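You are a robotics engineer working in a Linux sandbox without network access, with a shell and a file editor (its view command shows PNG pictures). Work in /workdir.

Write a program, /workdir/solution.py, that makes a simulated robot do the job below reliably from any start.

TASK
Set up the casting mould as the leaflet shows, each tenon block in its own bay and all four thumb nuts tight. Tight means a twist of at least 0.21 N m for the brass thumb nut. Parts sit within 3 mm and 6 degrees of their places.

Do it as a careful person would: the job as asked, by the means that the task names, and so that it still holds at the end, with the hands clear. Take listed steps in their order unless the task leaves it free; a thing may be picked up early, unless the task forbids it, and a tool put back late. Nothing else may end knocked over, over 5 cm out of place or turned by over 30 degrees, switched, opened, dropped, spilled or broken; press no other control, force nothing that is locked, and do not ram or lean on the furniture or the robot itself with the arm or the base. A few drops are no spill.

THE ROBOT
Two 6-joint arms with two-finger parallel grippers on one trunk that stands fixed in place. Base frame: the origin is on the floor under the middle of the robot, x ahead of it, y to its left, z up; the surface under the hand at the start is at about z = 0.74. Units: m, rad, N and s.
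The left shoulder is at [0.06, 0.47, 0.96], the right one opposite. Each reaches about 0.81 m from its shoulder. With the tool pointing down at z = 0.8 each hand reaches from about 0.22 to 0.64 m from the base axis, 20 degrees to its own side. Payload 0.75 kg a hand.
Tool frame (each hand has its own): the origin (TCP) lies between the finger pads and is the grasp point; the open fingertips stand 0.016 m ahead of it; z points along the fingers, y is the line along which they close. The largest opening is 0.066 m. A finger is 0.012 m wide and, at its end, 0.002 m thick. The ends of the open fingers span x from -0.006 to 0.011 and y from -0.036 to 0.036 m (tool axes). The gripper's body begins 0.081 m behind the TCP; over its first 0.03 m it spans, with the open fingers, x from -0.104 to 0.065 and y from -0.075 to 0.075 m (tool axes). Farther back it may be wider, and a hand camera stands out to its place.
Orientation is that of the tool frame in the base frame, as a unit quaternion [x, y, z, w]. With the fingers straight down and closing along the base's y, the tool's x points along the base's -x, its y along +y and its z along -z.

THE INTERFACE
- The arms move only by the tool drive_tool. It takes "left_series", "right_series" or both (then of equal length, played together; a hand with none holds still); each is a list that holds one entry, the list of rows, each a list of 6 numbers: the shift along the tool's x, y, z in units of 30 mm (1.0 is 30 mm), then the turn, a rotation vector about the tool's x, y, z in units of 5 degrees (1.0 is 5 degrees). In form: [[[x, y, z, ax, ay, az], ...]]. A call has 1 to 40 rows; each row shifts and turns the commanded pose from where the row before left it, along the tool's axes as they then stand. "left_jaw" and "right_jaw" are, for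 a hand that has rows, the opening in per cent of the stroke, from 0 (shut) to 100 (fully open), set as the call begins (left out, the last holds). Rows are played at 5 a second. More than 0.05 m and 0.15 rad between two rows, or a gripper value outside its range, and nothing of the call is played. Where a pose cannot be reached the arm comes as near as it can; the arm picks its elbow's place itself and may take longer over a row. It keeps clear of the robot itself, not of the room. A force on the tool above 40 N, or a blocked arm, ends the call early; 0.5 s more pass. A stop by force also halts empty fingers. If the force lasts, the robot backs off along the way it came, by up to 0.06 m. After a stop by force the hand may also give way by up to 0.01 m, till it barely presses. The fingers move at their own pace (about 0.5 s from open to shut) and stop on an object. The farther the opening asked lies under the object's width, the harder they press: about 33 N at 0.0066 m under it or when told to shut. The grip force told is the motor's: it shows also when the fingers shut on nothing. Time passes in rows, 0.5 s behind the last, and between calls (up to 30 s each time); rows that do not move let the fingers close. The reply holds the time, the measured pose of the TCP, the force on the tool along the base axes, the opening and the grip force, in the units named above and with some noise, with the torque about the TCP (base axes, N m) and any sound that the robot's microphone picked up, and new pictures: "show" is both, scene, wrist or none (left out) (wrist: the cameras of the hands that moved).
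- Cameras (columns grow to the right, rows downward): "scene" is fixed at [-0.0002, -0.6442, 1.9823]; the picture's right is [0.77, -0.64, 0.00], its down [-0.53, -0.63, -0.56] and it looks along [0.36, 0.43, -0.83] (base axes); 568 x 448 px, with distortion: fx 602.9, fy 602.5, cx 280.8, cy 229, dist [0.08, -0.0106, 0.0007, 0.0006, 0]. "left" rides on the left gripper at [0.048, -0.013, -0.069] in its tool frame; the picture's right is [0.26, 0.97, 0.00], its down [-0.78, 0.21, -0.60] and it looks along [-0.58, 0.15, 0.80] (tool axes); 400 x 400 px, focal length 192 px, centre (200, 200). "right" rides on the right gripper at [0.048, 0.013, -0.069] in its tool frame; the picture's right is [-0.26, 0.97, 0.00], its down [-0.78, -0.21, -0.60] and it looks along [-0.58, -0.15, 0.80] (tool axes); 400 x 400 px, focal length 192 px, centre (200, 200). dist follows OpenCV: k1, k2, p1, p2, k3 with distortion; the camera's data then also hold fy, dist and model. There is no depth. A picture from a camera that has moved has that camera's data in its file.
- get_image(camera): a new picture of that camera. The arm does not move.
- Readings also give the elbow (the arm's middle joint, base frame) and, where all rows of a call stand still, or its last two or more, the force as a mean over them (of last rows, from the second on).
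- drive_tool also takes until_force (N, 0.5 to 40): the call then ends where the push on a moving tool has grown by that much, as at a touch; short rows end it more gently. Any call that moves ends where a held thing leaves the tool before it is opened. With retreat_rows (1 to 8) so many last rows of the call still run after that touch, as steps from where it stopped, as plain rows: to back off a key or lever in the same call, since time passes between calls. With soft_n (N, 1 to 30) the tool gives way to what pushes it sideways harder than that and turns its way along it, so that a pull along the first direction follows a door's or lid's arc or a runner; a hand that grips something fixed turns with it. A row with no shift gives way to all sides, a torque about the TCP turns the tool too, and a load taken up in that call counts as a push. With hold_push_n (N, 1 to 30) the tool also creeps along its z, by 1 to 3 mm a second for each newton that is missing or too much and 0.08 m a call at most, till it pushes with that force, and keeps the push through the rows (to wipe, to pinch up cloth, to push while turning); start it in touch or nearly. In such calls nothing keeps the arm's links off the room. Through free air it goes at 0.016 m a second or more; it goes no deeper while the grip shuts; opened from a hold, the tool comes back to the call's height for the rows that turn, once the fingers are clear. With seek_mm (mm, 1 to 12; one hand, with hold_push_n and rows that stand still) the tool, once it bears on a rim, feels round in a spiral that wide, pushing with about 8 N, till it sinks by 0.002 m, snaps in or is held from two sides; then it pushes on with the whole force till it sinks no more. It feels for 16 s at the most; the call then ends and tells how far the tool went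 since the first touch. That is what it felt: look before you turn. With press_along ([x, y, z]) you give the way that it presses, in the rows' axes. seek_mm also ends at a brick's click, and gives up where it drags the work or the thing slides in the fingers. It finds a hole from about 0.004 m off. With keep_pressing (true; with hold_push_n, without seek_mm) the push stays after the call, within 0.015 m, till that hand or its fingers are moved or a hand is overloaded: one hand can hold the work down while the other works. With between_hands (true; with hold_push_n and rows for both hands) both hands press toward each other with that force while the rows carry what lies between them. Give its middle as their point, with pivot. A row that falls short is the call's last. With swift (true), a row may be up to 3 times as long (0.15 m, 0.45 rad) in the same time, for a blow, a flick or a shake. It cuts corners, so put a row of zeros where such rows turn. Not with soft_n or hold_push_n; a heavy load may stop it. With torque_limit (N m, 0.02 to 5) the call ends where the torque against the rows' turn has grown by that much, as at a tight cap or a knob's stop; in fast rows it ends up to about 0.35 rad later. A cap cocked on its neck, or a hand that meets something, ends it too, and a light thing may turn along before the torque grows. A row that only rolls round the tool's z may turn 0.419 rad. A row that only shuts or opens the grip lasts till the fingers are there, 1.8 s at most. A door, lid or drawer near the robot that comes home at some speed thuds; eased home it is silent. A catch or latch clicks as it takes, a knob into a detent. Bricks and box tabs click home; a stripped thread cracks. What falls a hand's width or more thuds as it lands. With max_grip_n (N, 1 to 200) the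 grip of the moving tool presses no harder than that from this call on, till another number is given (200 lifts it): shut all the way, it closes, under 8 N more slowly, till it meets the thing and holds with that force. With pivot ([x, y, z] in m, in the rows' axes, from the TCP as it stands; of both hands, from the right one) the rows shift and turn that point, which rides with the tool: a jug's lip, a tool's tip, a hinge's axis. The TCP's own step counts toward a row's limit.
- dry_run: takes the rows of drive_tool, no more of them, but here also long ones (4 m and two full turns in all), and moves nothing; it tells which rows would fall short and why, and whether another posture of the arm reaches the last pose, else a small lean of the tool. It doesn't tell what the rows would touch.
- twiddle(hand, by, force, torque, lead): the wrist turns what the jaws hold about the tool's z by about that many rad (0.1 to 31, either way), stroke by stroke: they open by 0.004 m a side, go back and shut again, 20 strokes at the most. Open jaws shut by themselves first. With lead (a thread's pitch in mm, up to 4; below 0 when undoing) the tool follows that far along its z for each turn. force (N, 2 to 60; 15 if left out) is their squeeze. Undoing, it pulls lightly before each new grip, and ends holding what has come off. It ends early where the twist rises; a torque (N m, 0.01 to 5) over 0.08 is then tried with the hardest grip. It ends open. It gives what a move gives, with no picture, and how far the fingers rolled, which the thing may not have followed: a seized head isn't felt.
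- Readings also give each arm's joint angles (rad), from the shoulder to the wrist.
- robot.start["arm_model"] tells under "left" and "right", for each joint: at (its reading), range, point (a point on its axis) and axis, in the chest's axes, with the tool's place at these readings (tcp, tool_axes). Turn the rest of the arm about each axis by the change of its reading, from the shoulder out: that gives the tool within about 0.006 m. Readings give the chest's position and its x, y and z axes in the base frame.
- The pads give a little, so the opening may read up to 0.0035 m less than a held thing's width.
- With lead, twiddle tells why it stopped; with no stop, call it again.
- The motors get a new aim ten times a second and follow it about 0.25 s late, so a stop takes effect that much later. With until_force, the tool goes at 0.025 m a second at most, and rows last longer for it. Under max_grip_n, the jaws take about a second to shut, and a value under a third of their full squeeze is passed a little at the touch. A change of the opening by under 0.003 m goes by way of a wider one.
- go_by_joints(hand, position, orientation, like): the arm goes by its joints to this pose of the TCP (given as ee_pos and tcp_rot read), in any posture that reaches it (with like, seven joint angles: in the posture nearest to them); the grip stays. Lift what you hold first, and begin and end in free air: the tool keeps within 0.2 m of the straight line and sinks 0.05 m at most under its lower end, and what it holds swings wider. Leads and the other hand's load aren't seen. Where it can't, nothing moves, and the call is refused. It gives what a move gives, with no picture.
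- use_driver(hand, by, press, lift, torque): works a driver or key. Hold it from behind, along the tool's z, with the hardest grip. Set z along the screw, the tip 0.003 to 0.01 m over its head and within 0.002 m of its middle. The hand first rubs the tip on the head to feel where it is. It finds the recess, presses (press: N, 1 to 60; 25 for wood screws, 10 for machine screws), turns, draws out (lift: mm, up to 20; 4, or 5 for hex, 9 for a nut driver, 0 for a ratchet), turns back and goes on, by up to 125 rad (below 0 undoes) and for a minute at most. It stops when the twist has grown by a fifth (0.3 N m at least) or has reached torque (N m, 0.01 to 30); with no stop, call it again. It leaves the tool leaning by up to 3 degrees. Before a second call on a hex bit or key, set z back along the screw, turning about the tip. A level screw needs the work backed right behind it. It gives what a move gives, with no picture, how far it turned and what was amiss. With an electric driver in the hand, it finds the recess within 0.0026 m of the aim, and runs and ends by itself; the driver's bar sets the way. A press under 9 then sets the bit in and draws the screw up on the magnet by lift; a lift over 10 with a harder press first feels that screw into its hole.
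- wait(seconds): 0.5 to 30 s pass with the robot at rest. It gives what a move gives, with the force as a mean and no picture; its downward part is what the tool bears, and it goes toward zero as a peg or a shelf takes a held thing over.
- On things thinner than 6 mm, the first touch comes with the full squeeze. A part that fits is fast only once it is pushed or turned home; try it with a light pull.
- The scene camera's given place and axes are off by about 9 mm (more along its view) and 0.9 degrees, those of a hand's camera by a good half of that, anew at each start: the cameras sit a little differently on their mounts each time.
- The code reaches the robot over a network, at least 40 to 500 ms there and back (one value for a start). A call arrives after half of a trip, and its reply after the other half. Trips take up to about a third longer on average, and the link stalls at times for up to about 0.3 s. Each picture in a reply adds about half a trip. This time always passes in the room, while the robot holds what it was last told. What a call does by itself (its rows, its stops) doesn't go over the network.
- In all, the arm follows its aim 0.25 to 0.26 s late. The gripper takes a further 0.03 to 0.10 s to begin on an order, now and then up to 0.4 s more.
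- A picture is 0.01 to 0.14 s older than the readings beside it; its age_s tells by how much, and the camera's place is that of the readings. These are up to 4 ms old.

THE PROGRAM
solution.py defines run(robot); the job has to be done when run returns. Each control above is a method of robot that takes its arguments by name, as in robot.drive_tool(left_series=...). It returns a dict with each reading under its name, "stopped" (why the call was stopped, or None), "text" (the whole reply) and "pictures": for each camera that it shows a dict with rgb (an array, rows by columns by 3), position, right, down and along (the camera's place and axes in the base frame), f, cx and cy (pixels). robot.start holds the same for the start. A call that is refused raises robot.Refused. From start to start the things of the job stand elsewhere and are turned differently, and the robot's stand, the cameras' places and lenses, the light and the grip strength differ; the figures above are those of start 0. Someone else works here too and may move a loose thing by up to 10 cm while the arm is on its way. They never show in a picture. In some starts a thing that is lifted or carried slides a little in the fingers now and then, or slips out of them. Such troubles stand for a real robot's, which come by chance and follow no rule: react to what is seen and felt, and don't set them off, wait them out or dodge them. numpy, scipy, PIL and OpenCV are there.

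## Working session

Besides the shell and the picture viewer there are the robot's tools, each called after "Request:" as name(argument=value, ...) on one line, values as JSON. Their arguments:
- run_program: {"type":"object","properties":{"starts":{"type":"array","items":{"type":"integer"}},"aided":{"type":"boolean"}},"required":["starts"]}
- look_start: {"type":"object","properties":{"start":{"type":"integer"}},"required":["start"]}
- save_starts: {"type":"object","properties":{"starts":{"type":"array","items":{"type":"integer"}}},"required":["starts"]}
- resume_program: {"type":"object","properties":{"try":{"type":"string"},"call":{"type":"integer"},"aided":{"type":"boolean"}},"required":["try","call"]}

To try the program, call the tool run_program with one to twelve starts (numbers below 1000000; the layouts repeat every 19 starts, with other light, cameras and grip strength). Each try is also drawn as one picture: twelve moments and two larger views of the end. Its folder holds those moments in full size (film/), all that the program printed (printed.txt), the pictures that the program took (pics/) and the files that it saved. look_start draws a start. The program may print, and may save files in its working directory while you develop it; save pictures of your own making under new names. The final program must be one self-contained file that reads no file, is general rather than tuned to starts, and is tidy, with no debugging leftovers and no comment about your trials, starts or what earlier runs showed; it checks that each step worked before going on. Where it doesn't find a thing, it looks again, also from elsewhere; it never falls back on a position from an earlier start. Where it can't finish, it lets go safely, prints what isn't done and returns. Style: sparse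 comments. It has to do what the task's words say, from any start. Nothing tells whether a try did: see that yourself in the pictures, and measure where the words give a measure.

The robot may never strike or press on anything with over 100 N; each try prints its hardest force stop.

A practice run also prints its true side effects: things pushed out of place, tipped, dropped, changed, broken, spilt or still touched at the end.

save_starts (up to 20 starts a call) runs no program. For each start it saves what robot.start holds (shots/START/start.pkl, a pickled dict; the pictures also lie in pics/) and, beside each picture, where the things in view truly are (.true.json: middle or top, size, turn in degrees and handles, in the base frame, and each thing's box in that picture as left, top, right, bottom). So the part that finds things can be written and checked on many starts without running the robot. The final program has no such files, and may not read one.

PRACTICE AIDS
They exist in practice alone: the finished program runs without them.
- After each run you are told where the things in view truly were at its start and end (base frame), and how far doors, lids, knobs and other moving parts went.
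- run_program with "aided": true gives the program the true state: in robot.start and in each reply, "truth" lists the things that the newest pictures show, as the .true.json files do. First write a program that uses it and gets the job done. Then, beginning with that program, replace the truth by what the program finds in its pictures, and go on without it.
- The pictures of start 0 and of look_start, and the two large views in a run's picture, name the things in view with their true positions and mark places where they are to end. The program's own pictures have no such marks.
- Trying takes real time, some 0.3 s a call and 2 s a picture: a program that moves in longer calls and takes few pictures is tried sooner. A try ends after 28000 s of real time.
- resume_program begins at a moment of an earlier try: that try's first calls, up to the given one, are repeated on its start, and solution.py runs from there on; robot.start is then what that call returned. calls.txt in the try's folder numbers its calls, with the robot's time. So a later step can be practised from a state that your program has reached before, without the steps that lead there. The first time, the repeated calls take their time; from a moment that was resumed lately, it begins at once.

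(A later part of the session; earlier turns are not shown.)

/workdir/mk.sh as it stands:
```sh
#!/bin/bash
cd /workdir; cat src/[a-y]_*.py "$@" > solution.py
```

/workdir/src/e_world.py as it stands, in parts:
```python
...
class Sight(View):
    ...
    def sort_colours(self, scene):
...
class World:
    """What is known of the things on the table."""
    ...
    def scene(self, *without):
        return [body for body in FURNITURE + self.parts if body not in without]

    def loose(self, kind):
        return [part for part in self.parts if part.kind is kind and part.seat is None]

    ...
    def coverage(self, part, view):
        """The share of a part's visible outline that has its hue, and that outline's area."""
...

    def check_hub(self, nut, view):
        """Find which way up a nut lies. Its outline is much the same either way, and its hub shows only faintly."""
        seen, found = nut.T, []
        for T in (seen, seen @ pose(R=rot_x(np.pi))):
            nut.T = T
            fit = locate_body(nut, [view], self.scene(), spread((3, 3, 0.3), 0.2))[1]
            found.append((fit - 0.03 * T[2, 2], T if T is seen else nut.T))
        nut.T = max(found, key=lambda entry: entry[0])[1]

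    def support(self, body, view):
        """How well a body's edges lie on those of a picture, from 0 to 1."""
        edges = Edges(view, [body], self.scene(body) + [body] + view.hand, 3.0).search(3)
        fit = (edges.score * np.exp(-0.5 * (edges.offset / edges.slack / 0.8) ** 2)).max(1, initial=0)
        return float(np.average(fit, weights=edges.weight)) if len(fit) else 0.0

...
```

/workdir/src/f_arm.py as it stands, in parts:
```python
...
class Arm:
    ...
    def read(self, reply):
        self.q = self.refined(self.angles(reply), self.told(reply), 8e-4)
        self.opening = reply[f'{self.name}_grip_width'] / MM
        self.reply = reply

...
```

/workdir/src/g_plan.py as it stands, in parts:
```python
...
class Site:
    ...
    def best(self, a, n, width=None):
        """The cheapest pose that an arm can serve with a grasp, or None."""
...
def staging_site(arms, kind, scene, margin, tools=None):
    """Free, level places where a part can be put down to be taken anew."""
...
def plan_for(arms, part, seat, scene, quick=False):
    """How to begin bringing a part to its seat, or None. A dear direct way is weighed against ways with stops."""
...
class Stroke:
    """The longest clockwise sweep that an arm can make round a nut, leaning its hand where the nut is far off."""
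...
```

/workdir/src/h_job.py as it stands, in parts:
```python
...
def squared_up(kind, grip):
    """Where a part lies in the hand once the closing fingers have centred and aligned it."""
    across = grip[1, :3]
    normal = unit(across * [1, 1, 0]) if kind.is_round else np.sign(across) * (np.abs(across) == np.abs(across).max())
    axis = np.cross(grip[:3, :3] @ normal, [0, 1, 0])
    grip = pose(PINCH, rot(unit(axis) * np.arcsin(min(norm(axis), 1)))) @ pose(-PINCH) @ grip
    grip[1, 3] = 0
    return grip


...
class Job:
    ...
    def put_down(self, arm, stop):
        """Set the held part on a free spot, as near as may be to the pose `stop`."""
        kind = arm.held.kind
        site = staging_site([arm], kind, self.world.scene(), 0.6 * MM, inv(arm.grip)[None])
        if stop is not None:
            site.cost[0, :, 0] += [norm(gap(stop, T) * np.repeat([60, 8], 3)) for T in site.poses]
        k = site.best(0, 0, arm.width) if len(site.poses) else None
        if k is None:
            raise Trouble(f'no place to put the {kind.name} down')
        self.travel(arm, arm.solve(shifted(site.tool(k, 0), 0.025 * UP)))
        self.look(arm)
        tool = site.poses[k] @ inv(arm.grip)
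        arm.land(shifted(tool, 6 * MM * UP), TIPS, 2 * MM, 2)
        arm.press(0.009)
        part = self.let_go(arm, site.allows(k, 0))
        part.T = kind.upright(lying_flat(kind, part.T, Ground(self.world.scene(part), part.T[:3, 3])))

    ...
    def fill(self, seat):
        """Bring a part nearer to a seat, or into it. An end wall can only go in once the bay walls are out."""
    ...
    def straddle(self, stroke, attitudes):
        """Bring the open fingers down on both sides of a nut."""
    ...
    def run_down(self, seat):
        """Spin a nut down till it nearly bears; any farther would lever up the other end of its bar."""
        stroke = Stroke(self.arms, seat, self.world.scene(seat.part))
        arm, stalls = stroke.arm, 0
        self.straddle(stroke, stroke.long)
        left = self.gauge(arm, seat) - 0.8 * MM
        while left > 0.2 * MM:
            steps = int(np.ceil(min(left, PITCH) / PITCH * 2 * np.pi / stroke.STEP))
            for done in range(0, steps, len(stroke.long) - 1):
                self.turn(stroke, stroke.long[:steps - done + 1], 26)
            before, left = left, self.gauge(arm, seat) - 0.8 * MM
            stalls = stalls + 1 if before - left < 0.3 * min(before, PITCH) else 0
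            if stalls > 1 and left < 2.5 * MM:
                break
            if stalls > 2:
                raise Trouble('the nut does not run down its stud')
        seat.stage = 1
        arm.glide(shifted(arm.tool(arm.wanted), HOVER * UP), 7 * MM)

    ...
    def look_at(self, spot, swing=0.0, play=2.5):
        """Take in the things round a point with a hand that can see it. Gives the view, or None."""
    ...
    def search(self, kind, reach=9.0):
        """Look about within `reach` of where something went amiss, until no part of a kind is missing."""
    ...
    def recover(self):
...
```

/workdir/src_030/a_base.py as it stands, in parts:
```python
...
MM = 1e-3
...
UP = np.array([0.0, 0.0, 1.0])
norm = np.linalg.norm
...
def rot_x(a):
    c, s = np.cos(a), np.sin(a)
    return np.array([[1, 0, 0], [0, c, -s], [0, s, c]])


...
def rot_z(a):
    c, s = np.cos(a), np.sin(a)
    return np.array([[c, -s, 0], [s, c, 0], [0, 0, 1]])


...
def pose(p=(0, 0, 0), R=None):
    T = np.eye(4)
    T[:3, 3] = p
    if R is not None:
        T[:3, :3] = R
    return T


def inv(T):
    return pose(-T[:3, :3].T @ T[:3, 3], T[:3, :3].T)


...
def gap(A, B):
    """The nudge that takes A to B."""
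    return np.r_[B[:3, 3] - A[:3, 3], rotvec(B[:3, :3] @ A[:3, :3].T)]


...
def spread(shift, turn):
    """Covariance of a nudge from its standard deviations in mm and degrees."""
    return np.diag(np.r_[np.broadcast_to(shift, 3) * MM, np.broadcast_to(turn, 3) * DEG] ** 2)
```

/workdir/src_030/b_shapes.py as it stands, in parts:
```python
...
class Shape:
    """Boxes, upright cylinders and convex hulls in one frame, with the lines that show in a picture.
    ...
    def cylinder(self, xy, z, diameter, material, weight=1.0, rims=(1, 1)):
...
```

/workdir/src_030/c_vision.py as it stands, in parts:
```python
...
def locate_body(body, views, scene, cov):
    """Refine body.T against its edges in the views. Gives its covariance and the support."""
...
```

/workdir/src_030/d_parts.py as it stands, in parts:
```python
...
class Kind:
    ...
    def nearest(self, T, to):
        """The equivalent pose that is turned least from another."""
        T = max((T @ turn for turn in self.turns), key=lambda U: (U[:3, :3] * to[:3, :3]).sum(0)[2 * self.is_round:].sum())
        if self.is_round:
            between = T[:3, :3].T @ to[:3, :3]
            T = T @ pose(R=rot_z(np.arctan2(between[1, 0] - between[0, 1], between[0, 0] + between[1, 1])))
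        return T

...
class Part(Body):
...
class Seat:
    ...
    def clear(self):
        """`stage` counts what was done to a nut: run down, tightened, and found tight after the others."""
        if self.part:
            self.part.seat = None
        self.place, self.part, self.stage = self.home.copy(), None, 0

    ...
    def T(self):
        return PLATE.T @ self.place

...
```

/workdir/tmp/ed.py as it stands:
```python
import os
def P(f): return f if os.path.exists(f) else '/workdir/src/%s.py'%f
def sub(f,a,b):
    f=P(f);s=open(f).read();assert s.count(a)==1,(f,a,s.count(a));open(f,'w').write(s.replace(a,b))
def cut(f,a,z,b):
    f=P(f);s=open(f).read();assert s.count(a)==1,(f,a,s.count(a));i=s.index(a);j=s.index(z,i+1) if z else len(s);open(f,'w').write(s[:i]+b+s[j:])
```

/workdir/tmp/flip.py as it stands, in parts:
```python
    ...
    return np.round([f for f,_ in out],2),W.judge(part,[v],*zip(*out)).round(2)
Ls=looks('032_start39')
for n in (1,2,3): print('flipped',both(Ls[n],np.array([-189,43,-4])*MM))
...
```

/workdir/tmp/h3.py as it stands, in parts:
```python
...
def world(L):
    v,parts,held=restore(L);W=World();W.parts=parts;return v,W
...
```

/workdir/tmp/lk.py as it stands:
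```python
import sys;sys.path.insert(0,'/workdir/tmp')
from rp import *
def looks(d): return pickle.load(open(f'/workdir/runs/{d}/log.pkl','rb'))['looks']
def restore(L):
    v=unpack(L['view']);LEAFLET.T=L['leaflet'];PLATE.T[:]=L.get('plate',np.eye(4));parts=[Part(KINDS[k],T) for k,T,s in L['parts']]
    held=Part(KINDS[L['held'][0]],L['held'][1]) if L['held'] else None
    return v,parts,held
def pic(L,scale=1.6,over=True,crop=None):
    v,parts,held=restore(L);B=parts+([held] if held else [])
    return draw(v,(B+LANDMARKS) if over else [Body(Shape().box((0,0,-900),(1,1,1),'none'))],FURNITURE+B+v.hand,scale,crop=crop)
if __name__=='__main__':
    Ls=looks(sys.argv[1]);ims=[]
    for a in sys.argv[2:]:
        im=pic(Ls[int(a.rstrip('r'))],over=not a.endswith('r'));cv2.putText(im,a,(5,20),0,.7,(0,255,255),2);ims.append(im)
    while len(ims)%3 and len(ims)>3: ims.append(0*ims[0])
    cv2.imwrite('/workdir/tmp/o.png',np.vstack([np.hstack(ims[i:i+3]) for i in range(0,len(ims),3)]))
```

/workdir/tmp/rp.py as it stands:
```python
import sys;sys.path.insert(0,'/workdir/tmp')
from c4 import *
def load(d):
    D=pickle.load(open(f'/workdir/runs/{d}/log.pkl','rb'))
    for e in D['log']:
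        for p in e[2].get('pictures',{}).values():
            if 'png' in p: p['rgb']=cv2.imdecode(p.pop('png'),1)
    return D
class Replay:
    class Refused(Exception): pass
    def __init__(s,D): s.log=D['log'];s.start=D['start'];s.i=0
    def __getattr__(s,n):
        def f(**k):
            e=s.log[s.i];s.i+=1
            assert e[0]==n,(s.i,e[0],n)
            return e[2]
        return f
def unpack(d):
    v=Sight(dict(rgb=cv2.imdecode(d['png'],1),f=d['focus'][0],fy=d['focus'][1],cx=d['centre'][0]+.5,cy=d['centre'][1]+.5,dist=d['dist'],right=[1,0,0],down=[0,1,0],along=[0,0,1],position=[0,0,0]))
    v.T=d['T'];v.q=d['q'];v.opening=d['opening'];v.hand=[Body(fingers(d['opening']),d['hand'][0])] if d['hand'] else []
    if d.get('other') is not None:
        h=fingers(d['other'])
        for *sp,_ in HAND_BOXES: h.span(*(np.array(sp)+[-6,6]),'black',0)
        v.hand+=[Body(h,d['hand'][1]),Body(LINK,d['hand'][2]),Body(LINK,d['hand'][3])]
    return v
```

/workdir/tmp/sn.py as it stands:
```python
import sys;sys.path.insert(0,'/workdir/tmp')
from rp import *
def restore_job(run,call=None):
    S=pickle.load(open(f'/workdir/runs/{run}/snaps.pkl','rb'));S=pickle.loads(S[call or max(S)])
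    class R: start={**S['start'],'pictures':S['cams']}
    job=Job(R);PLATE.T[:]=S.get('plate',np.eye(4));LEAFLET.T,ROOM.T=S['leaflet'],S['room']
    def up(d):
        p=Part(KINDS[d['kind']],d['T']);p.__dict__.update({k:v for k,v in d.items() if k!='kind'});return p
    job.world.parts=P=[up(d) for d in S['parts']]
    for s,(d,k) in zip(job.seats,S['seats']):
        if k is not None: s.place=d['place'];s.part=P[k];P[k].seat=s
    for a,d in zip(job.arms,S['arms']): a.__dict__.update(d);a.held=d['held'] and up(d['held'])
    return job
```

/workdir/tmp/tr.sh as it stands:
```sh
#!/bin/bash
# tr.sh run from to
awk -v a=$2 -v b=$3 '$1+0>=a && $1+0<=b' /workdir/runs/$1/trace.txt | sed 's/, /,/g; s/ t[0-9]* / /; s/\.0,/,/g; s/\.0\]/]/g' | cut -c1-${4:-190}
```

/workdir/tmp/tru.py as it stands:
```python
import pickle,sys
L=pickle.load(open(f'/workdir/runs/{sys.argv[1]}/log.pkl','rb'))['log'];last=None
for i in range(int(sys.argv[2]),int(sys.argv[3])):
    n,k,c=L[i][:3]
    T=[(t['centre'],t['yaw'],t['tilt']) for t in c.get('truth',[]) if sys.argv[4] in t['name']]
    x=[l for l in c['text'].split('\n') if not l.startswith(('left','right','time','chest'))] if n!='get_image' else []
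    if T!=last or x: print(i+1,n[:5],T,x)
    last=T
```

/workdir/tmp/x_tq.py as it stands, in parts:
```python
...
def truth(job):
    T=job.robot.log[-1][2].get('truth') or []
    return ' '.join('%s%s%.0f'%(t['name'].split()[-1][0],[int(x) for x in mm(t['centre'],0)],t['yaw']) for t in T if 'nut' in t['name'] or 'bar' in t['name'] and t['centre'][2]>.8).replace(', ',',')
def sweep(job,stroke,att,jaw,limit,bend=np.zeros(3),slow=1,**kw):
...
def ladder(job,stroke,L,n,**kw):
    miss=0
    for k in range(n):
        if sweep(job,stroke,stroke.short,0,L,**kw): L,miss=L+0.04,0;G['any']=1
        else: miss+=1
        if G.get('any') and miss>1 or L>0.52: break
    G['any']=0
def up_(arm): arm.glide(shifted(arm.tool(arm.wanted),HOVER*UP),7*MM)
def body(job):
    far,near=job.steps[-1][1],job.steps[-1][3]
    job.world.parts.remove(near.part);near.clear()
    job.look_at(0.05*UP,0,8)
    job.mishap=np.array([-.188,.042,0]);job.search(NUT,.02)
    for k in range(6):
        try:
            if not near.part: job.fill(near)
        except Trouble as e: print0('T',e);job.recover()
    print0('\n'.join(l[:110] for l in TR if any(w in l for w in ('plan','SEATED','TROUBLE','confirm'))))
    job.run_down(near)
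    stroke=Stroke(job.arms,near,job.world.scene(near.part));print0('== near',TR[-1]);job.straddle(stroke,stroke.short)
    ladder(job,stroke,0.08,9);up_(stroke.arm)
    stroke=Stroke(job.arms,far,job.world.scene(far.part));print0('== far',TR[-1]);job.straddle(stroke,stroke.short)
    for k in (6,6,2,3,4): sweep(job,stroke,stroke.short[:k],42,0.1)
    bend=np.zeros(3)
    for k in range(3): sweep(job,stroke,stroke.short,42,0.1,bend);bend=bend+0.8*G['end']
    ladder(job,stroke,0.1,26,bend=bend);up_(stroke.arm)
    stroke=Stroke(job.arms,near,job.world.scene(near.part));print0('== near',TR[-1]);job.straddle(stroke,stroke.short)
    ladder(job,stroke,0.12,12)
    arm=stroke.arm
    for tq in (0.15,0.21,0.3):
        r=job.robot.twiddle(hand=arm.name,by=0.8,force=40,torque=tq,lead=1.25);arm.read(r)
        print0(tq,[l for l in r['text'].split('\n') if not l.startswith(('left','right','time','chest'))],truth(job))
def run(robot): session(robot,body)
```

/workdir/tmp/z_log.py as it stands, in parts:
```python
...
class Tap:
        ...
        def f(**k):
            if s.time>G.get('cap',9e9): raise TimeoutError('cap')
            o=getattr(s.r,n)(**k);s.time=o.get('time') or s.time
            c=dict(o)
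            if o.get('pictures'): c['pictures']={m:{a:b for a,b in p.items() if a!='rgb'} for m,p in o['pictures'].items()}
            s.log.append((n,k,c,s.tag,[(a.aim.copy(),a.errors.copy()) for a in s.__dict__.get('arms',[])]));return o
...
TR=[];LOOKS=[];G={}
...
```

Request:
resume_program(try="030_start39", call=842, aided=true)

```text
start 39: the program ran to its end; ended at 2505 s after 206 calls; force stops 0; side effects: none; picture: runs/033_start39/film.png
truly, at the start (base frame, m): red tenon block middle [0.307, -0.15, 0.756], turned -5.0 degrees; green tenon block middle [0.391, -0.24, 0.768], turned 58.0 degrees; blue tenon block middle [0.521, -0.268, 0.768], turned -22.0 degrees; yellow end wall middle [0.581, 0.277, 0.775], turned -90.0 degrees; yellow end wall middle [0.628, 0.277, 0.775], turned -90.0 degrees; white bay wall middle [0.397, 0.277, 0.773], turned -90.0 degrees; white bay wall middle [0.442, 0.277, 0.773], turned -90.0 degrees; white bay wall middle [0.487, 0.277, 0.773], turned -90.0 degrees; white bay wall middle [0.532, 0.277, 0.773], turned -90.0 degrees; aluminium clamp bar middle [0.51, -0.127, 0.768], turned -90.0 degrees; aluminium clamp bar middle [0.51, -0.183, 0.768], turned -90.0 degrees; thick red washer middle [0.409, -0.327, 0.756], turned -58.0 degrees; thick red washer middle [0.497, -0.409, 0.744], turned 18.0 degrees; thick red washer middle [0.466, -0.333, 0.756], turned 65.0 degrees; thick red washer middle [0.425, -0.438, 0.744], turned -112.0 degrees; brass thumb nut middle [0.343, -0.377, 0.748], turned -104.0 degrees
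truly, at the end (base frame, m): red tenon block middle [0.444, 0.077, 0.785], turned 88.0 degrees; green tenon block middle [0.49, 0.076, 0.785], turned -91.0 degrees; blue tenon block middle [0.536, 0.075, 0.785], turned 89.0 degrees; yellow end wall middle [0.42, 0.171, 0.76], turned 176.0 degrees; yellow end wall middle [0.491, 0.113, 0.792], turned -1.0 degrees; white bay wall middle [0.513, 0.03, 0.795], turned 89.0 degrees; white bay wall middle [0.558, 0.025, 0.795], turned -91.0 degrees; white bay wall middle [0.42, 0.026, 0.795], turned -93.0 degrees; white bay wall middle [0.47, 0.024, 0.795], turned -88.0 degrees; aluminium clamp bar middle [0.52, -0.151, 0.768], turned -90.0 degrees; aluminium clamp bar middle [0.487, -0.012, 0.822], turned -91.0 degrees; thick red washer middle [0.24, 0.089, 0.744], turned 98.0 degrees; thick red washer middle [0.583, -0.014, 0.832], turned 98.0 degrees; thick red washer middle [0.585, 0.071, 0.783], turned -56.0 degrees; thick red washer middle [0.392, -0.01, 0.832], turned -44.0 degrees; brass thumb nut middle [0.395, -0.011, 0.861], turned 89.0 degrees
 nut [-90.0, 59.0, 30.0] tilt20 left c17.9 lean56 [6.0, 3.0, 0.0] stop
35 t2045  confirm True fit0.29 [1.4, 0.4, 3.6][0.5, -1.7, 0.6]
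50 t2074 plan thumb nut [-185.0, 200.0, 3.0] tilt90 left c1.2 lean41 [0.0, -0.0, 2.0] direct
53 t2078  confirm True fit0.36 [2.6, 1.7, -7.1][-44.5, 78.2, -0.0]
53 t2078 plan thumb nut [-186.0, 114.0, -4.0] tilt0 left c0.2 lean15 [0.0, 0.0, 2.0] direct
55 t2082  confirm True fit0.41 [-0.6, -1.5, 0.7][115.4, -138.1, -0.0]
55 t2082 plan thumb nut [-184.0, 197.0, -4.0] tilt0 left c0.3 lean15 [0.0, -0.0, 2.0] direct
57 t2086  confirm True fit0.46 [0.6, 3.1, -0.0][0.0, 0.0, -0.0]
64 t2099 TROUBLE the left arm stopped in row 5 (left hand): the held thing left the tool; the com
71 t2116 plan thumb nut [-184.0, 108.0, -4.0] tilt0 left c0.2 lean10 [-0.0, 0.0, 2.0] direct
73 t2121  confirm True fit0.41 [-3.7, 4.9, -0.2][0.0, 0.0, -0.0]
73 t2121 plan thumb nut [-184.0, 205.0, -4.0] tilt180 left c8.9 lean45 [0.0, 0.0, -0.0] stop
75 t2130  confirm True fit0.29 [-1.1, -0.9, -0.0][0.0, -0.0, 0.0]
75 t2130 plan thumb nut [-187.0, 114.0, -4.0] tilt0 left c0.2 lean10 [-0.0, -0.0, 2.0] direct
77 t2138  confirm True fit0.42 [-0.8, -1.1, -0.4][-0.0, -0.0, -0.0]
77 t2138 plan thumb nut [-186.0, 200.0, -4.0] tilt0 left c0.3 lean10 [0.0, -0.0, 2.0] direct
79 t2142  confirm True fit0.46 [1.5, 5.1, -0.2][167.2, 66.6, 0.0]
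79 t2142 plan thumb nut [-184.0, 205.0, -4.0] tilt180 left c8.9 lean45 [-0.0, 0.0, -0.0] stop
81 t2152  confirm True fit0.31 [-0.6, -0.8, 0.1][-0.0, 0.0, -0.0]
81 t2152 TROUBLE the thumb nut is not where it seemed to be
88 t2171 plan thumb nut [-187.0, 114.0, -4.0] tilt0 left c0.2 lean10 [-0.0, -0.0, 2.0] direct
90 t2176  confirm True fit0.38 [-0.7, -0.7, -0.4][-0.0, 0.0, 0.0]
90 t2176 plan thumb nut [-186.0, 200.0, -4.0] tilt0 left c0.3 lean10 [0.0, 0.0, 2.0] direct
92 t2180  confirm True fit0.49 [0.5, 2.6, 0.0][0.0, 0.0, 0.0]
121 t2233  NOT SEATED thumb nut at (-96, -42) mm on the plate [0.14, 0.19, 0.46][0.16, 0.2, 0.5] [0.6, 0.0, -1
121 t2233 plan thumb nut [-103.0, -31.0, 88.0] tilt4 right c0.1 lean11 [-0.0, -0.0, 2.0] direct
125 t2245  confirm True fit0.48 [0.6, -0.8, -1.2][-3.0, 0.7, 0.1]
130 t2258 plan thumb nut [-187.0, 113.0, -4.0] tilt0 left c0.2 lean10 [-0.0, -0.0, 2.0] direct
132 t2264  confirm True fit0.41 [-0.8, -0.2, -0.1][-0.0, 0.0, 0.0]
167 t2324  SEATED thumb nut at (-96, -42) mm on the plate [0.27, 0.32][0.32, 0.37] 
EXC Trouble('the nut does not run down its stud')
seated 19 stages [1, 1, 1, 0] troubles 3 cpu 74
```

```bash
cd /workdir; cat runs/033_start39/printed.txt | cut -c1-260 | head -90
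```

```text
T the left arm stopped: stopped in row 5 (left hand): the held thing left the tool; the commanded pose is now the measured one
T the thumb nut is not where it seemed to be
9 t1941 plan thumb nut [-189.0, 45.0, -4.0] tilt0 right c0.1 lean10 [-0.0, 0.0, 2.0] direct
12 t1953  confirm True fit0.36 [1.3, -1.6, -0.4][175.7, -38.6, -0.0]
12 t1953 plan thumb nut [-188.0, 43.0, -5.0] tilt180 left c9.0 lean50 [0.0, -0.0, 0.0] stop
15 t1970  confirm True fit0.46 [-0.7, -0.5, 1.3][0.1, 0.0, -0.0]
30 t2001 plan thumb nut [-186.0, 117.0, 3.0] tilt90 left c1.3 lean36 [0.0, 0.0, 2.0] direct
33 t2009  confirm False fit0.12 [-1.2, -3.8, -7.0][78.2, -44.5, 0.0]
33 t2009 plan thumb nut [-90.0, 59.0, 30.0] tilt20 left c17.9 lean56 [6.0, 3.0, 0.0] stop
35 t2045  confirm True fit0.29 [1.4, 0.4, 3.6][0.5, -1.7, 0.6]
50 t2074 plan thumb nut [-185.0, 200.0, 3.0] tilt90 left c1.2 lean41 [0.0, -0.0, 2.0] direct
53 t2078  confirm True fit0.36 [2.6, 1.7, -7.1][-44.5, 78.2, -0.0]
53 t2078 plan thumb nut [-186.0, 114.0, -4.0] tilt0 left c0.2 lean15 [0.0, 0.0, 2.0] direct
55 t2082  confirm True fit0.41 [-0.6, -1.5, 0.7][115.4, -138.1, -0.0]
55 t2082 plan thumb nut [-184.0, 197.0, -4.0] tilt0 left c0.3 lean15 [0.0, -0.0, 2.0] direct
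57 t2086  confirm True fit0.46 [0.6, 3.1, -0.0][0.0, 0.0, -0.0]
64 t2099 TROUBLE the left arm stopped in row 5 (left hand): the held thing left the tool; the com
71 t2116 plan thumb nut [-184.0, 108.0, -4.0] tilt0 left c0.2 lean10 [-0.0, 0.0, 2.0] direct
73 t2121  confirm True fit0.41 [-3.7, 4.9, -0.2][0.0, 0.0, -0.0]
73 t2121 plan thumb nut [-184.0, 205.0, -4.0] tilt180 left c8.9 lean45 [0.0, 0.0, -0.0] stop
75 t2130  confirm True fit0.29 [-1.1, -0.9, -0.0][0.0, -0.0, 0.0]
75 t2130 plan thumb nut [-187.0, 114.0, -4.0] tilt0 left c0.2 lean10 [-0.0, -0.0, 2.0] direct
77 t2138  confirm True fit0.42 [-0.8, -1.1, -0.4][-0.0, -0.0, -0.0]
77 t2138 plan thumb nut [-186.0, 200.0, -4.0] tilt0 left c0.3 lean10 [0.0, -0.0, 2.0] direct
79 t2142  confirm True fit0.46 [1.5, 5.1, -0.2][167.2, 66.6, 0.0]
79 t2142 plan thumb nut [-184.0, 205.0, -4.0] tilt180 left c8.9 lean45 [-0.0, 0.0, -0.0] stop
81 t2152  confirm True fit0.31 [-0.6, -0.8, 0.1][-0.0, 0.0, -0.0]
81 t2152 TROUBLE the thumb nut is not where it seemed to be
88 t2171 plan thumb nut [-187.0, 114.0, -4.0] tilt0 left c0.2 lean10 [-0.0, -0.0, 2.0] direct
90 t2176  confirm True fit0.38 [-0.7, -0.7, -0.4][-0.0, 0.0, 0.0]
90 t2176 plan thumb nut [-186.0, 200.0, -4.0] tilt0 left c0.3 lean10 [0.0, 0.0, 2.0] direct
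92 t2180  confirm True fit0.49 [0.5, 2.6, 0.0][0.0, 0.0, 0.0]
121 t2233  NOT SEATED thumb nut at (-96, -42) mm on the plate [0.14, 0.19, 0.46][0.16, 0.2, 0.5] [0.6, 0.0, -1
121 t2233 plan thumb nut [-103.0, -31.0, 88.0] tilt4 right c0.1 lean11 [-0.0, -0.0, 2.0] direct
125 t2245  confirm True fit0.48 [0.6, -0.8, -1.2][-3.0, 0.7, 0.1]
130 t2258 plan thumb nut [-187.0, 113.0, -4.0] tilt0 left c0.2 lean10 [-0.0, -0.0, 2.0] direct
132 t2264  confirm True fit0.41 [-0.8, -0.2, -0.1][-0.0, 0.0, 0.0]
167 t2324  SEATED thumb nut at (-96, -42) mm on the plate [0.27, 0.32][0.32, 0.37] 
EXC Trouble('the nut does not run down its stud')
seated 19 stages [1, 1, 1, 0] troubles 3 cpu 74
```

```bash
cd /workdir && python3 tmp/tru.py 033_start39 10 170 nut | sed 's/, /,/g' | cut -c1-130 | grep -v "\[\] \[\]" | awk '{k=$3; if(k!=p) print; p=k}' | head -60; tmp/tr.sh 033_start39 15 33 170
```

```text
11 drive [([0.307,0.064,0.748],-37.0,180)] []
21 drive [([0.303,0.067,0.788],-37.0,179)] []
23 drive [([0.311,0.141,0.78],135.0,130)] []
25 drive [([0.311,0.14,0.763],135.0,130)] []
26 drive [([0.31,0.142,0.759],135.0,130)] []
27 drive [([0.31,0.138,0.755],135.0,143)] []
29 drive [([0.309,0.134,0.748],134.0,180)] []
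71 get_i [([0.309,0.134,0.748],134.0,180),([0.584,-0.014,0.846],-47.0,0)] []
75 get_i [([0.309,0.134,0.748],134.0,180)] []
77 get_i [([0.309,0.134,0.748],134.0,180),([0.584,-0.014,0.846],-47.0,0)] []
81 get_i [([0.309,0.134,0.748],134.0,180)] []
85 get_i [([0.309,0.134,0.748],134.0,180),([0.584,-0.014,0.846],-47.0,0)] []
127 get_i [([0.309,0.134,0.748],134.0,180)] []
137 drive [([0.309,0.135,0.748],134.0,180)] []
138 drive [([0.307,0.138,0.79],134.0,180)] []
140 drive [([0.391,-0.008,0.888],72.0,179)] []
141 drive [([0.392,-0.008,0.888],72.0,179)] []
143 get_i [([0.392,-0.008,0.888],72.0,179),([0.584,-0.014,0.846],-47.0,0)] []
144 drive [([0.389,-0.01,0.864],72.0,179),([0.584,-0.014,0.846],-47.0,0)] []
145 drive [([0.392,-0.011,0.868],71.0,178),([0.584,-0.014,0.846],-47.0,0)] []
146 drive [([0.392,-0.006,0.861],71.0,178),([0.584,-0.014,0.846],-47.0,0)] []
149 drive [([0.391,-0.005,0.862],71.0,166),([0.584,-0.014,0.846],-47.0,0)] []
152 drive [([0.39,-0.002,0.87],71.0,166),([0.584,-0.014,0.846],-47.0,0)] []
155 drive [([0.389,-0.008,0.869],80.0,158),([0.584,-0.014,0.846],-47.0,0)] []
156 drive [([0.388,-0.007,0.867],81.0,158),([0.584,-0.014,0.846],-47.0,0)] []
157 drive [([0.385,-0.004,0.86],80.0,157),([0.584,-0.014,0.846],-47.0,0)] []
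160 drive [([0.389,-0.009,0.861],87.0,177),([0.584,-0.014,0.846],-47.0,0)] []
163 drive [([0.389,-0.009,0.861],87.0,178),([0.584,-0.014,0.846],-47.0,0)] []
164 drive [([0.39,-0.01,0.861],87.0,180),([0.584,-0.014,0.846],-47.0,0)] []
15  look#4 cam [0.39] dr [0.1] pl [0.2,1.5,2.4]
15  confirm True fit0.46 [-0.7,-0.5,1.3][0.1,0,-0]
18  land [2.1,1.2]
22  look#5 cam [0.42] dr [0.1] pl [0.1,0.3,1.9] held[0.45,0.45,0.46][0.49,0.5,0.5] [-1.2,0.5,-0.4][0.1,0.5,-0.2] at [-192.2,46.7,37.8] w28.9
22  taken [-0.4,0.5,-0.8][-0,0.2,-0.3]
22 put down
24  look#6 cam [0.51] dr [0.2] pl [0.1,0.3,1.9] held[0.48,0.48,0.48][0.53,0.53,0.53] [0,-0.1,0.3][-0,0.3,0] at [-183.3,118.8,30.2] w28.9
26  land [2.2,1.1]
30 SNAP thumb nut at (-96,-42) mm on the plate
30 plan thumb nut [-186,117,3] tilt90 left c1.3 lean36 [0,0,2] direct
33  look#7 cam [0.42] dr [0.2] pl [0.1,0.3,1.9]
33  confirm False fit0.12 [-1.2,-3.8,-7][78.2,-44.5,0]
33 plan thumb nut [-90,59,30] tilt20 left c17.9 lean56 [6,3,0] stop
```

```bash
cd /workdir/tmp && export OPENBLAS_NUM_THREADS=1; cat > flip3.py <<'E'
from lk import *
import re,os
def both(L,p0):
    v,parts,held=restore(L);W=World();W.parts=[p for p in parts if norm(p.T[:3,3]-p0)>.02]
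    part=Part(NUT,pose(p0));W.parts.append(part);v.sort_colours(W.scene());out=[]
    if W.coverage(part,v)[1]<150: return
    for R in (np.eye(3),rot_x(np.pi)):
        part.T=pose(p0,R);f=locate_body(part,[v],W.scene(),spread((3,3,.3),.2))[1];out.append(f)
    part.shape=DISC;part.T=pose(p0-3*MM*UP);f=locate_body(part,[v],W.scene(),spread((4,4,4),.2))[1]
    return '%.2f/%.2f dz%.1f(%.2f)'%(*out,(part.T[2,3]-p0[2])*1e3,f)
DISC=Shape().cylinder((0,0),(-2,8),30,'brass')
for run in ['033_start39']+[d for d in sorted(os.listdir("/workdir/runs")) if d[:3] in ("030",)]:
    Ls=looks(run);T=open(f'/workdir/runs/{run}/trace.txt').read().split('\n');o=[]
    for a,b in zip(T,T[1:]):
        if 'plan thumb nut' in a and 'look#' in b and re.search('tilt(0|180) ',a):
            p=np.array(eval(re.search(r'\[.*?\]',a)[0]))*MM;n=int(re.search(r'look#(\d+)',b)[1])
            p[2]=-.004 if p[2]<.002 else .008
            o.append(('#%d y%.0f '%(n,p[1]*1e3) if run<'033_z' and run>'033' else '')+str(both(Ls[n],p)))
    print(run,' | '.join(o))
E
python3 flip3.py
```

```text
033_start39 #3 y45 0.46/0.46 dz-7.6(0.71) | #4 y43 0.34/0.46 dz-5.3(0.55) | #12 y114 0.43/0.45 dz-7.6(0.72) | #13 y197 0.52/0.50 dz-6.9(0.74) | #16 y108 0.48/0.47 dz-7.7(0.70) | #17 y205 0.31/0.32 dz-8.2(0.41) | #18 y114 0.49/0.47 dz-7.7(0.74) | #19 y200 0.50/0.45 dz-7.3(0.72) | #20 y205 0.32/0.32 dz-8.3(0.43) | #23 y114 0.49/0.46 dz-7.8(0.73) | #24 y200 0.54/0.45 dz-7.0(0.71) | #37 y113 0.52/0.46 dz-8.2(0.74)
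030_start32 0.70/0.33 dz-1.6(0.73) | 0.33/0.16 dz-2.8(0.27) | 0.59/0.23 dz-1.6(0.60) | 0.49/0.33 dz-3.3(0.63)
030_start33 0.70/0.29 dz-0.2(0.70) | 0.64/0.29 dz-0.2(0.64) | 0.65/0.31 dz-1.8(0.69) | 0.59/0.31 dz-1.8(0.66)
030_start34 0.56/0.34 dz-2.1(0.65) | 0.68/0.29 dz-1.1(0.68) | 0.41/0.29 dz-3.7(0.48) | 0.58/0.37 dz-3.6(0.59) | 0.64/0.28 dz-3.6(0.70) | 0.01/0.05 dz-2.7(0.01)
030_start35 0.64/0.27 dz-1.5(0.71) | 0.59/0.32 dz-1.8(0.62) | 0.53/0.39 dz-3.4(0.65) | 0.53/0.29 dz-2.3(0.51) | 0.64/0.38 dz-2.9(0.72)
030_start36 
030_start37 0.59/0.27 dz-0.9(0.64) | 0.56/0.31 dz-2.5(0.62)
030_start38 0.68/0.28 dz-0.8(0.71) | 0.67/0.29 dz-0.1(0.67) | 0.56/0.28 dz-1.9(0.63) | 0.52/0.28 dz-2.9(0.54)
030_start39 0.67/0.29 dz-1.0(0.68) | 0.64/0.31 dz-1.8(0.71) | 0.57/0.39 dz-3.9(0.68) | 0.60/0.34 dz-3.0(0.61)
030_start40 
030_start41 0.66/0.26 dz-0.8(0.71) | 0.62/0.31 dz-1.4(0.63) | 0.61/0.35 dz-3.0(0.62) | 0.60/0.28 dz-1.6(0.63)
030_start42 0.67/0.29 dz-0.8(0.69) | 0.59/0.23 dz-1.0(0.58) | 0.56/0.31 dz-1.7(0.62) | 0.61/0.32 dz-4.2(0.69) | 0.67/0.29 dz-1.5(0.72) | 0.68/0.31 dz-1.5(0.70)
030_start43 
```

```bash
cd /workdir/tmp && export OPENBLAS_NUM_THREADS=1; sed -i 's/part.shape=DISC;//; s/return .%.2f\/%.2f dz.*/return "%.2f,%.1f,%.2f"%(out[0]-out[1],(part.T[2,3]-p0[2])*1e3,out[0]-out[1]+30*(part.T[2,3]-p0[2]))/' flip3.py; python3 flip3.py
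```

```text
033_start39 #3 y45 0.00,-7.7,-0.23 | #4 y43 -0.11,-5.4,-0.27 | #12 y114 -0.02,-7.7,-0.25 | #13 y197 0.01,-7.0,-0.20 | #16 y108 0.01,-7.8,-0.22 | #17 y205 -0.02,-7.9,-0.25 | #18 y114 0.02,-7.8,-0.21 | #19 y200 0.05,-7.3,-0.17 | #20 y205 -0.00,-8.2,-0.25 | #23 y114 0.03,-7.9,-0.21 | #24 y200 0.09,-7.0,-0.12 | #37 y113 0.06,-8.3,-0.19
030_start32 0.37,-1.8,0.32 | 0.17,-1.8,0.12 | 0.36,-1.7,0.31 | 0.16,-3.4,0.06
030_start33 0.42,-0.3,0.41 | 0.36,-0.3,0.35 | 0.34,-1.9,0.29 | 0.28,-1.9,0.23
030_start34 0.22,-1.9,0.16 | 0.39,-1.2,0.35 | 0.12,-3.4,0.02 | 0.21,-3.0,0.12 | 0.35,-2.8,0.27 | -0.04,-3.1,-0.13
030_start35 0.38,-1.6,0.33 | 0.27,-1.9,0.21 | 0.14,-3.5,0.03 | 0.24,-2.3,0.17 | 0.25,-2.9,0.17
030_start36 
030_start37 0.32,-1.1,0.28 | 0.25,-2.5,0.18
030_start38 0.40,-0.9,0.37 | 0.38,-0.2,0.38 | 0.28,-2.1,0.22 | 0.24,-2.3,0.18
030_start39 0.38,-1.2,0.35 | 0.33,-1.9,0.27 | 0.18,-3.9,0.07 | 0.26,-2.9,0.18
030_start40 
030_start41 0.40,-0.9,0.37 | 0.31,-1.5,0.26 | 0.27,-2.5,0.19 | 0.32,-1.7,0.27
030_start42 0.38,-0.8,0.36 | 0.36,-1.0,0.33 | 0.25,-1.8,0.20 | 0.29,-3.0,0.19 | 0.37,-1.5,0.33 | 0.36,-1.6,0.32
030_start43 
```

```bash
cd /workdir/tmp && export OPENBLAS_NUM_THREADS=1; python3 - <<'E'
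from ed import *
cut('e_world',"    def check_hub(","    def support(",'''    def check_hub(self, nut, view):
        """Find which way up a nut lies. Its hub shows only faintly, but with the hub up its disc lies lower."""
        seen, place, fits, poses = nut.T, nut.T[:3, 3], [], []
        for T, play in ((pose(place), 0.3), (pose(place, rot_x(np.pi)), 0.3), (pose(place - 3 * MM * UP), 4)):
            nut.T = T
            fits.append(locate_body(nut, [view], self.scene(), spread((3, 3, play), 0.2))[1])
            poses.append(nut.T)
        hub_up = fits[1] - fits[0] + 0.03 * (place[2] - nut.T[2, 3]) / MM > 0.05
        nut.T = seen if hub_up == (seen[2, 2] < 0) else poses[int(hub_up)]

''')
sub('h_job','''    grip[1, 3] = 0
    return grip
''','''    grip[1, 3] = 0
    return grip @ pose(R=rot_z(np.arctan2(-grip[1, 0], grip[1, 1]) * kind.is_round))
''')
sub('h_job',"[norm(gap(stop, T) * np.repeat([60, 8], 3)) for T in site.poses]","[norm(gap(stop, kind.nearest(T, stop)) * np.repeat([60, 8], 3)) for T in site.poses]")
sub('h_job','''            if stalls > 2:
                raise''','''            if stalls > 2:
                seat.clear()
                raise''')
cut('x_tq.py',"def body(job):","def run(",'''def body(job):
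    far,near=job.steps[-1][1],job.steps[-1][3]
    job.world.parts.remove(near.part);near.clear()
    job.look_at(0.05*UP,0,8)
    stroke=Stroke(job.arms,far,job.world.scene(far.part));print0('== far',TR[-1]);job.straddle(stroke,stroke.long)
    for k in (20,20,2,3,5,7,9): sweep(job,stroke,stroke.long[:k],42,0.1)
    up_(stroke.arm)
    job.world.parts.append(Part(NUT,pose((-.188,.042,-.004))))
    for k in range(4):
        try:
            if not near.part: job.fill(near)
        except Trouble as e: print0('T',e);job.recover()
    print0('\\n'.join(l[:110] for l in TR if any(w in l for w in ('plan','SEATED','TROUBLE','confirm'))))
    if near.part:
        job.run_down(near)
        stroke=Stroke(job.arms,near,job.world.scene(near.part));print0('== near',TR[-1]);job.straddle(stroke,stroke.short)
        ladder(job,stroke,0.08,5);up_(stroke.arm)
    stroke=Stroke(job.arms,far,job.world.scene(far.part));print0('== far',TR[-1]);job.straddle(stroke,stroke.short)
    bend=np.zeros(3)
    for k in range(3): sweep(job,stroke,stroke.short,42,0.1,bend);bend=bend+0.8*G['end']
    ladder(job,stroke,0.1,30,bend=bend);up_(stroke.arm)
    stroke=Stroke(job.arms,near,job.world.scene(near.part));print0('== near',TR[-1]);job.straddle(stroke,stroke.short)
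    ladder(job,stroke,0.12,12)
    arm=stroke.arm
    for tq in (0.15,0.21,0.3):
        r=job.robot.twiddle(hand=arm.name,by=0.8,force=40,torque=tq,lead=1.25);arm.read(r)
        print0(tq,[l for l in r['text'].split('\\n') if not l.startswith(('left','right','time','chest'))],truth(job))
''')
E
cat > t_sq.py <<'E'
from sn import *
job=restore_job('033_start39',15) if 0 else restore_job('032_start39',7)
nut=job.world.loose(NUT)[0];nut.T=nut.T@pose(R=rot_x(np.pi)@rot_z(.7));seat=job.steps[-1][3]
p=plan_for(job.arms,nut,seat,job.world.scene(nut));grip=squared_up(NUT,inv(p.tool)@nut.T);print(grip.round(3))
job.world.parts.remove(nut)
site=staging_site([p.arm],NUT,job.world.scene(),.6*MM,inv(grip)[None])
site.cost[0,:,0]+=[norm(gap(p.stop,NUT.nearest(T,p.stop))*np.repeat([60,8],3)) for T in site.poses]
k=site.best(0,0,30);print(site.poses[k].round(3),p.stop.round(3))
E
python3 t_sq.py; cd ..; ./mk.sh tmp/z_log.py tmp/r.py tmp/x_tq.py
```

```text
[[ 0.643  0.     0.766  0.003]
 [-0.     1.    -0.     0.   ]
 [-0.766 -0.     0.643  0.012]
 [ 0.     0.     0.     1.   ]]
[[ 0.    -0.866 -0.5   -0.185]
 [ 0.     0.5   -0.866  0.12 ]
 [ 1.     0.     0.     0.003]
 [ 0.     0.     0.     1.   ]] [[ 0.    -0.866 -0.5   -0.185]
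 [ 0.     0.5   -0.866  0.12 ]
 [ 1.     0.     0.     0.003]
 [ 0.     0.     0.     1.   ]]
```

Request:
resume_program(try="030_start39", call=842, aided=true)

```text
start 39: the program ran to its end; ended at 2501 s after 218 calls; force stops 0; side effects: none; picture: runs/034_start39/film.png
truly, at the start (base frame, m): red tenon block middle [0.307, -0.15, 0.756], turned -5.0 degrees; green tenon block middle [0.391, -0.24, 0.768], turned 58.0 degrees; blue tenon block middle [0.521, -0.268, 0.768], turned -22.0 degrees; yellow end wall middle [0.581, 0.277, 0.775], turned -90.0 degrees; yellow end wall middle [0.628, 0.277, 0.775], turned -90.0 degrees; white bay wall middle [0.397, 0.277, 0.773], turned -90.0 degrees; white bay wall middle [0.442, 0.277, 0.773], turned -90.0 degrees; white bay wall middle [0.487, 0.277, 0.773], turned -90.0 degrees; white bay wall middle [0.532, 0.277, 0.773], turned -90.0 degrees; aluminium clamp bar middle [0.51, -0.127, 0.768], turned -90.0 degrees; aluminium clamp bar middle [0.51, -0.183, 0.768], turned -90.0 degrees; thick red washer middle [0.409, -0.327, 0.756], turned -58.0 degrees; thick red washer middle [0.497, -0.409, 0.744], turned 18.0 degrees; thick red washer middle [0.466, -0.333, 0.756], turned 65.0 degrees; thick red washer middle [0.425, -0.438, 0.744], turned -112.0 degrees; brass thumb nut middle [0.343, -0.377, 0.748], turned -104.0 degrees
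truly, at the end (base frame, m): red tenon block middle [0.444, 0.061, 0.785], turned 85.0 degrees; green tenon block middle [0.49, 0.057, 0.785], turned -94.0 degrees; blue tenon block middle [0.536, 0.054, 0.785], turned 86.0 degrees; yellow end wall middle [0.42, 0.182, 0.76], turned 174.0 degrees; yellow end wall middle [0.492, 0.094, 0.792], turned -4.0 degrees; white bay wall middle [0.51, 0.01, 0.795], turned 86.0 degrees; white bay wall middle [0.555, 0.002, 0.795], turned -94.0 degrees; white bay wall middle [0.415, 0.012, 0.795], turned -96.0 degrees; white bay wall middle [0.466, 0.007, 0.795], turned -91.0 degrees; aluminium clamp bar middle [0.52, -0.151, 0.768], turned -90.0 degrees; aluminium clamp bar middle [0.483, -0.03, 0.822], turned -94.0 degrees; thick red washer middle [0.24, 0.089, 0.744], turned 98.0 degrees; thick red washer middle [0.579, -0.036, 0.832], turned 89.0 degrees; thick red washer middle [0.585, 0.047, 0.783], turned -59.0 degrees; thick red washer middle [0.388, -0.023, 0.833], turned -4.0 degrees; brass thumb nut middle [0.388, -0.024, 0.845], turned 1.0 degrees
0, -0.0, -1.0] gap0.86 b[496,-17,822]-88 n[400,-21,846]157
L0.08 j0 - a-38 tw0.06 w29.0 end[-0.0, 0.0, -0.0] gap0.81 b[495,-17,822]-88 n[400,-21,846]120
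L0.08 j0 - a-37 tw-0.00 w29.1 end[1.0, 1.0, -0.0] gap0.53 b[495,-17,822]-88 n[400,-21,846]82
L0.08 j0 - a-37 tw0.04 w29.1 end[0.0, 0.0, -0.0] gap0.43 b[495,-17,822]-88 n[400,-21,846]45
L0.08 j0 - a-37 tw0.02 w28.8 end[1.0, 1.0, -0.0] gap0.30 b[495,-17,822]-88 n[400,-21,845]7
== far 152 t2344 NUT R /52 arc75
L0.10 j42 - a-38 tw-0.01 w42.4 end[-4.0, 4.0, -5.0] gap0.00 
L0.10 j42 - a-37 tw0.09 w42.4 end[-2.0, 1.0, -3.0] gap0.00 
L0.10 j42 - a-38 tw0.04 w42.4 end[1.0, 1.0, -2.0] gap0.00 
L0.10 j0 - a-38 tw0.03 w29.4 end[1.0, -0.0, 1.0] gap1.09 b[495,-17,822]-88 n[400,-21,845]7 n[592,-15,846]-81
L0.10 j0 - a-38 tw0.04 w28.9 end[1.0, -0.0, 0.0] gap0.95 b[495,-17,822]-88 n[399,-21,845]7 n[591,-15,846]-121
L0.10 j0 - a-38 tw0.07 w28.7 end[1.0, -1.0, 0.0] gap0.51 b[494,-18,822]-88 n[399,-21,845]7 n[591,-16,846]-158
L0.10 j0 - a-38 tw0.00 w29.0 end[1.0, -0.0, 1.0] gap0.45 b[494,-18,822]-89 n[399,-21,845]6 n[591,-16,846]165
L0.10 j0 - a-38 tw-0.04 w29.0 end[1.0, -0.0, -1.0] gap0.27 b[494,-18,822]-89 n[399,-21,845]6 n[591,-16,845]126
L0.10 j0 - a-37 tw0.06 w28.5 end[1.0, -0.0, 1.0] gap0.28 b[494,-18,822]-89 n[398,-21,845]6 n[590,-16,845]87
L0.10 j0 - a-38 tw0.02 w28.7 end[1.0, -1.0, 0.0] gap-0.27 b[493,-19,822]-89 n[397,-21,845]6 n[589,-18,845]51
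L0.10 j0 - a-37 tw0.04 w29.1 end[1.0, -1.0, 1.0] gap-0.18 b[493,-19,822]-89 n[398,-21,845]6 n[590,-18,845]13
L0.10 j0 - a-37 tw0.04 w29.1 end[1.0, -1.0, -1.0] gap-0.35 b[493,-19,822]-89 n[398,-21,845]6 n[590,-18,845]-26
L0.10 j0 - a-38 tw0.09 w28.7 end[1.0, -1.0, 0.0] gap-0.46 b[493,-19,822]-89 n[398,-21,845]6 n[590,-18,845]-64
L0.10 j0 - a-38 tw0.08 w28.3 end[2.0, -1.0, -1.0] gap-0.65 b[493,-19,822]-89 n[397,-22,845]6 n[589,-19,845]-97
L0.10 j0 - a-38 tw0.10 w28.8 end[2.0, -1.0, 0.0] gap-0.82 b[493,-19,822]-89 n[397,-22,845]6 n[589,-19,845]-126
L0.10 j0 - a-38 tw0.17 w28.5 end[2.0, -1.0, -1.0] gap-0.96 b[492,-20,822]-89 n[397,-22,845]6 n[589,-19,844]-155
L0.10 j0 - a-38 tw0.24 w28.6 end[2.0, -2.0, 0.0] gap-1.11 b[492,-20,822]-89 n[397,-22,845]6 n[589,-20,844]177
L0.10 j0 - a-38 tw0.21 w28.0 end[4.0, -2.0, 2.0] gap-2.03 b[490,-22,822]-91 n[394,-22,845]4 n[586,-24,844]171
L0.10 j0 - a-38 tw0.08 w25.2 end[6.0, -4.0, -0.0] gap-2.03 b[486,-26,822]-93 n[390,-23,845]2 n[582,-31,844]166
EXC Trouble('the nut does not show on its stud')
seated 19 stages [1, 1, 1, 1] troubles 2 cpu 19
```

```bash
cd /workdir; cat runs/034_start39/printed.txt | sed 's/\.0,/,/g; s/\.0\]/]/g; s/, /,/g' | cut -c1-200 | head -90
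```

```text
== far 5 t1935 NUT R /52 arc75
L0.10 j42 - a-75 tw0.37 w41.6 end[-3,4,-1] gap0.00 
L0.10 j42 - a-75 tw0.43 w41.6 end[-4,4,-2] gap0.00 
L0.10 j42 - a-7 tw0.32 w41.6 end[-3,4,-3] gap0.00 
L0.10 j42 - a-14 tw0.27 w41.6 end[-4,3,-3] gap0.00 
L0.10 j42 - a-30 tw0.15 w41.6 end[-4,4,-5] gap0.00 
L0.10 j42 - a-45 tw0.12 w41.6 end[-3,2,-6] gap0.00 
L0.10 j42 - a-60 tw0.23 w41.6 end[-3,4,-3] gap0.00 
27 t1994 plan thumb nut [-188,42,-4] tilt0 right c0.1 lean10 [0,0,2] direct
30 t2001  confirm True fit0.45 [-0,0.9,-0.2][66.6,-167.2,-0]
30 t2001 plan thumb nut [-188,43,-4] tilt180 left c9.0 lean50 [0,0,0] stop
33 t2015  confirm True fit0.42 [-0.5,-0.4,0.8][0,0,-0]
48 t2045 plan thumb nut [-186,120,3] tilt90 left c1.3 lean44 [0,0,2] direct
51 t2053  confirm False fit0.58 [-1.1,1.8,0][-0,0,-0]
55 t2062 plan thumb nut [-192,116,-1] tilt39 left c0.3 lean24 [-0,-0,2] direct
57 t2068  confirm True fit0.64 [5.2,4.5,4][98.1,-56,-47.5]
57 t2068 plan thumb nut [-187,121,3] tilt90 left c1.3 lean51 [0,0,2] direct
59 t2074  confirm True fit0.51 [0.1,0.2,0.5][0.1,-0,-0.6]
96 t2136  SEATED thumb nut at (-96,-42) mm on the plate [0.36,0.36][0.37,0.37] 
== near 129 t2295 NUT R /4 arc180
L0.08 j0 - a-38 tw0.04 w28.9 end[1,-0,-1] gap0.86 b[496,-17,822]-88 n[400,-21,846]157
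L0.08 j0 - a-38 tw0.06 w29.0 end[-0,0,-0] gap0.81 b[495,-17,822]-88 n[400,-21,846]120
L0.08 j0 - a-37 tw-0.00 w29.1 end[1,1,-0] gap0.53 b[495,-17,822]-88 n[400,-21,846]82
L0.08 j0 - a-37 tw0.04 w29.1 end[0,0,-0] gap0.43 b[495,-17,822]-88 n[400,-21,846]45
L0.08 j0 - a-37 tw0.02 w28.8 end[1,1,-0] gap0.30 b[495,-17,822]-88 n[400,-21,845]7
== far 152 t2344 NUT R /52 arc75
L0.10 j42 - a-38 tw-0.01 w42.4 end[-4,4,-5] gap0.00 
L0.10 j42 - a-37 tw0.09 w42.4 end[-2,1,-3] gap0.00 
L0.10 j42 - a-38 tw0.04 w42.4 end[1,1,-2] gap0.00 
L0.10 j0 - a-38 tw0.03 w29.4 end[1,-0,1] gap1.09 b[495,-17,822]-88 n[400,-21,845]7 n[592,-15,846]-81
L0.10 j0 - a-38 tw0.04 w28.9 end[1,-0,0] gap0.95 b[495,-17,822]-88 n[399,-21,845]7 n[591,-15,846]-121
L0.10 j0 - a-38 tw0.07 w28.7 end[1,-1,0] gap0.51 b[494,-18,822]-88 n[399,-21,845]7 n[591,-16,846]-158
L0.10 j0 - a-38 tw0.00 w29.0 end[1,-0,1] gap0.45 b[494,-18,822]-89 n[399,-21,845]6 n[591,-16,846]165
L0.10 j0 - a-38 tw-0.04 w29.0 end[1,-0,-1] gap0.27 b[494,-18,822]-89 n[399,-21,845]6 n[591,-16,845]126
L0.10 j0 - a-37 tw0.06 w28.5 end[1,-0,1] gap0.28 b[494,-18,822]-89 n[398,-21,845]6 n[590,-16,845]87
L0.10 j0 - a-38 tw0.02 w28.7 end[1,-1,0] gap-0.27 b[493,-19,822]-89 n[397,-21,845]6 n[589,-18,845]51
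L0.10 j0 - a-37 tw0.04 w29.1 end[1,-1,1] gap-0.18 b[493,-19,822]-89 n[398,-21,845]6 n[590,-18,845]13
L0.10 j0 - a-37 tw0.04 w29.1 end[1,-1,-1] gap-0.35 b[493,-19,822]-89 n[398,-21,845]6 n[590,-18,845]-26
L0.10 j0 - a-38 tw0.09 w28.7 end[1,-1,0] gap-0.46 b[493,-19,822]-89 n[398,-21,845]6 n[590,-18,845]-64
L0.10 j0 - a-38 tw0.08 w28.3 end[2,-1,-1] gap-0.65 b[493,-19,822]-89 n[397,-22,845]6 n[589,-19,845]-97
L0.10 j0 - a-38 tw0.10 w28.8 end[2,-1,0] gap-0.82 b[493,-19,822]-89 n[397,-22,845]6 n[589,-19,845]-126
L0.10 j0 - a-38 tw0.17 w28.5 end[2,-1,-1] gap-0.96 b[492,-20,822]-89 n[397,-22,845]6 n[589,-19,844]-155
L0.10 j0 - a-38 tw0.24 w28.6 end[2,-2,0] gap-1.11 b[492,-20,822]-89 n[397,-22,845]6 n[589,-20,844]177
L0.10 j0 - a-38 tw0.21 w28.0 end[4,-2,2] gap-2.03 b[490,-22,822]-91 n[394,-22,845]4 n[586,-24,844]171
L0.10 j0 - a-38 tw0.08 w25.2 end[6,-4,-0] gap-2.03 b[486,-26,822]-93 n[390,-23,845]2 n[582,-31,844]166
EXC Trouble('the nut does not show on its stud')
seated 19 stages [1,1,1,1] troubles 2 cpu 19
```

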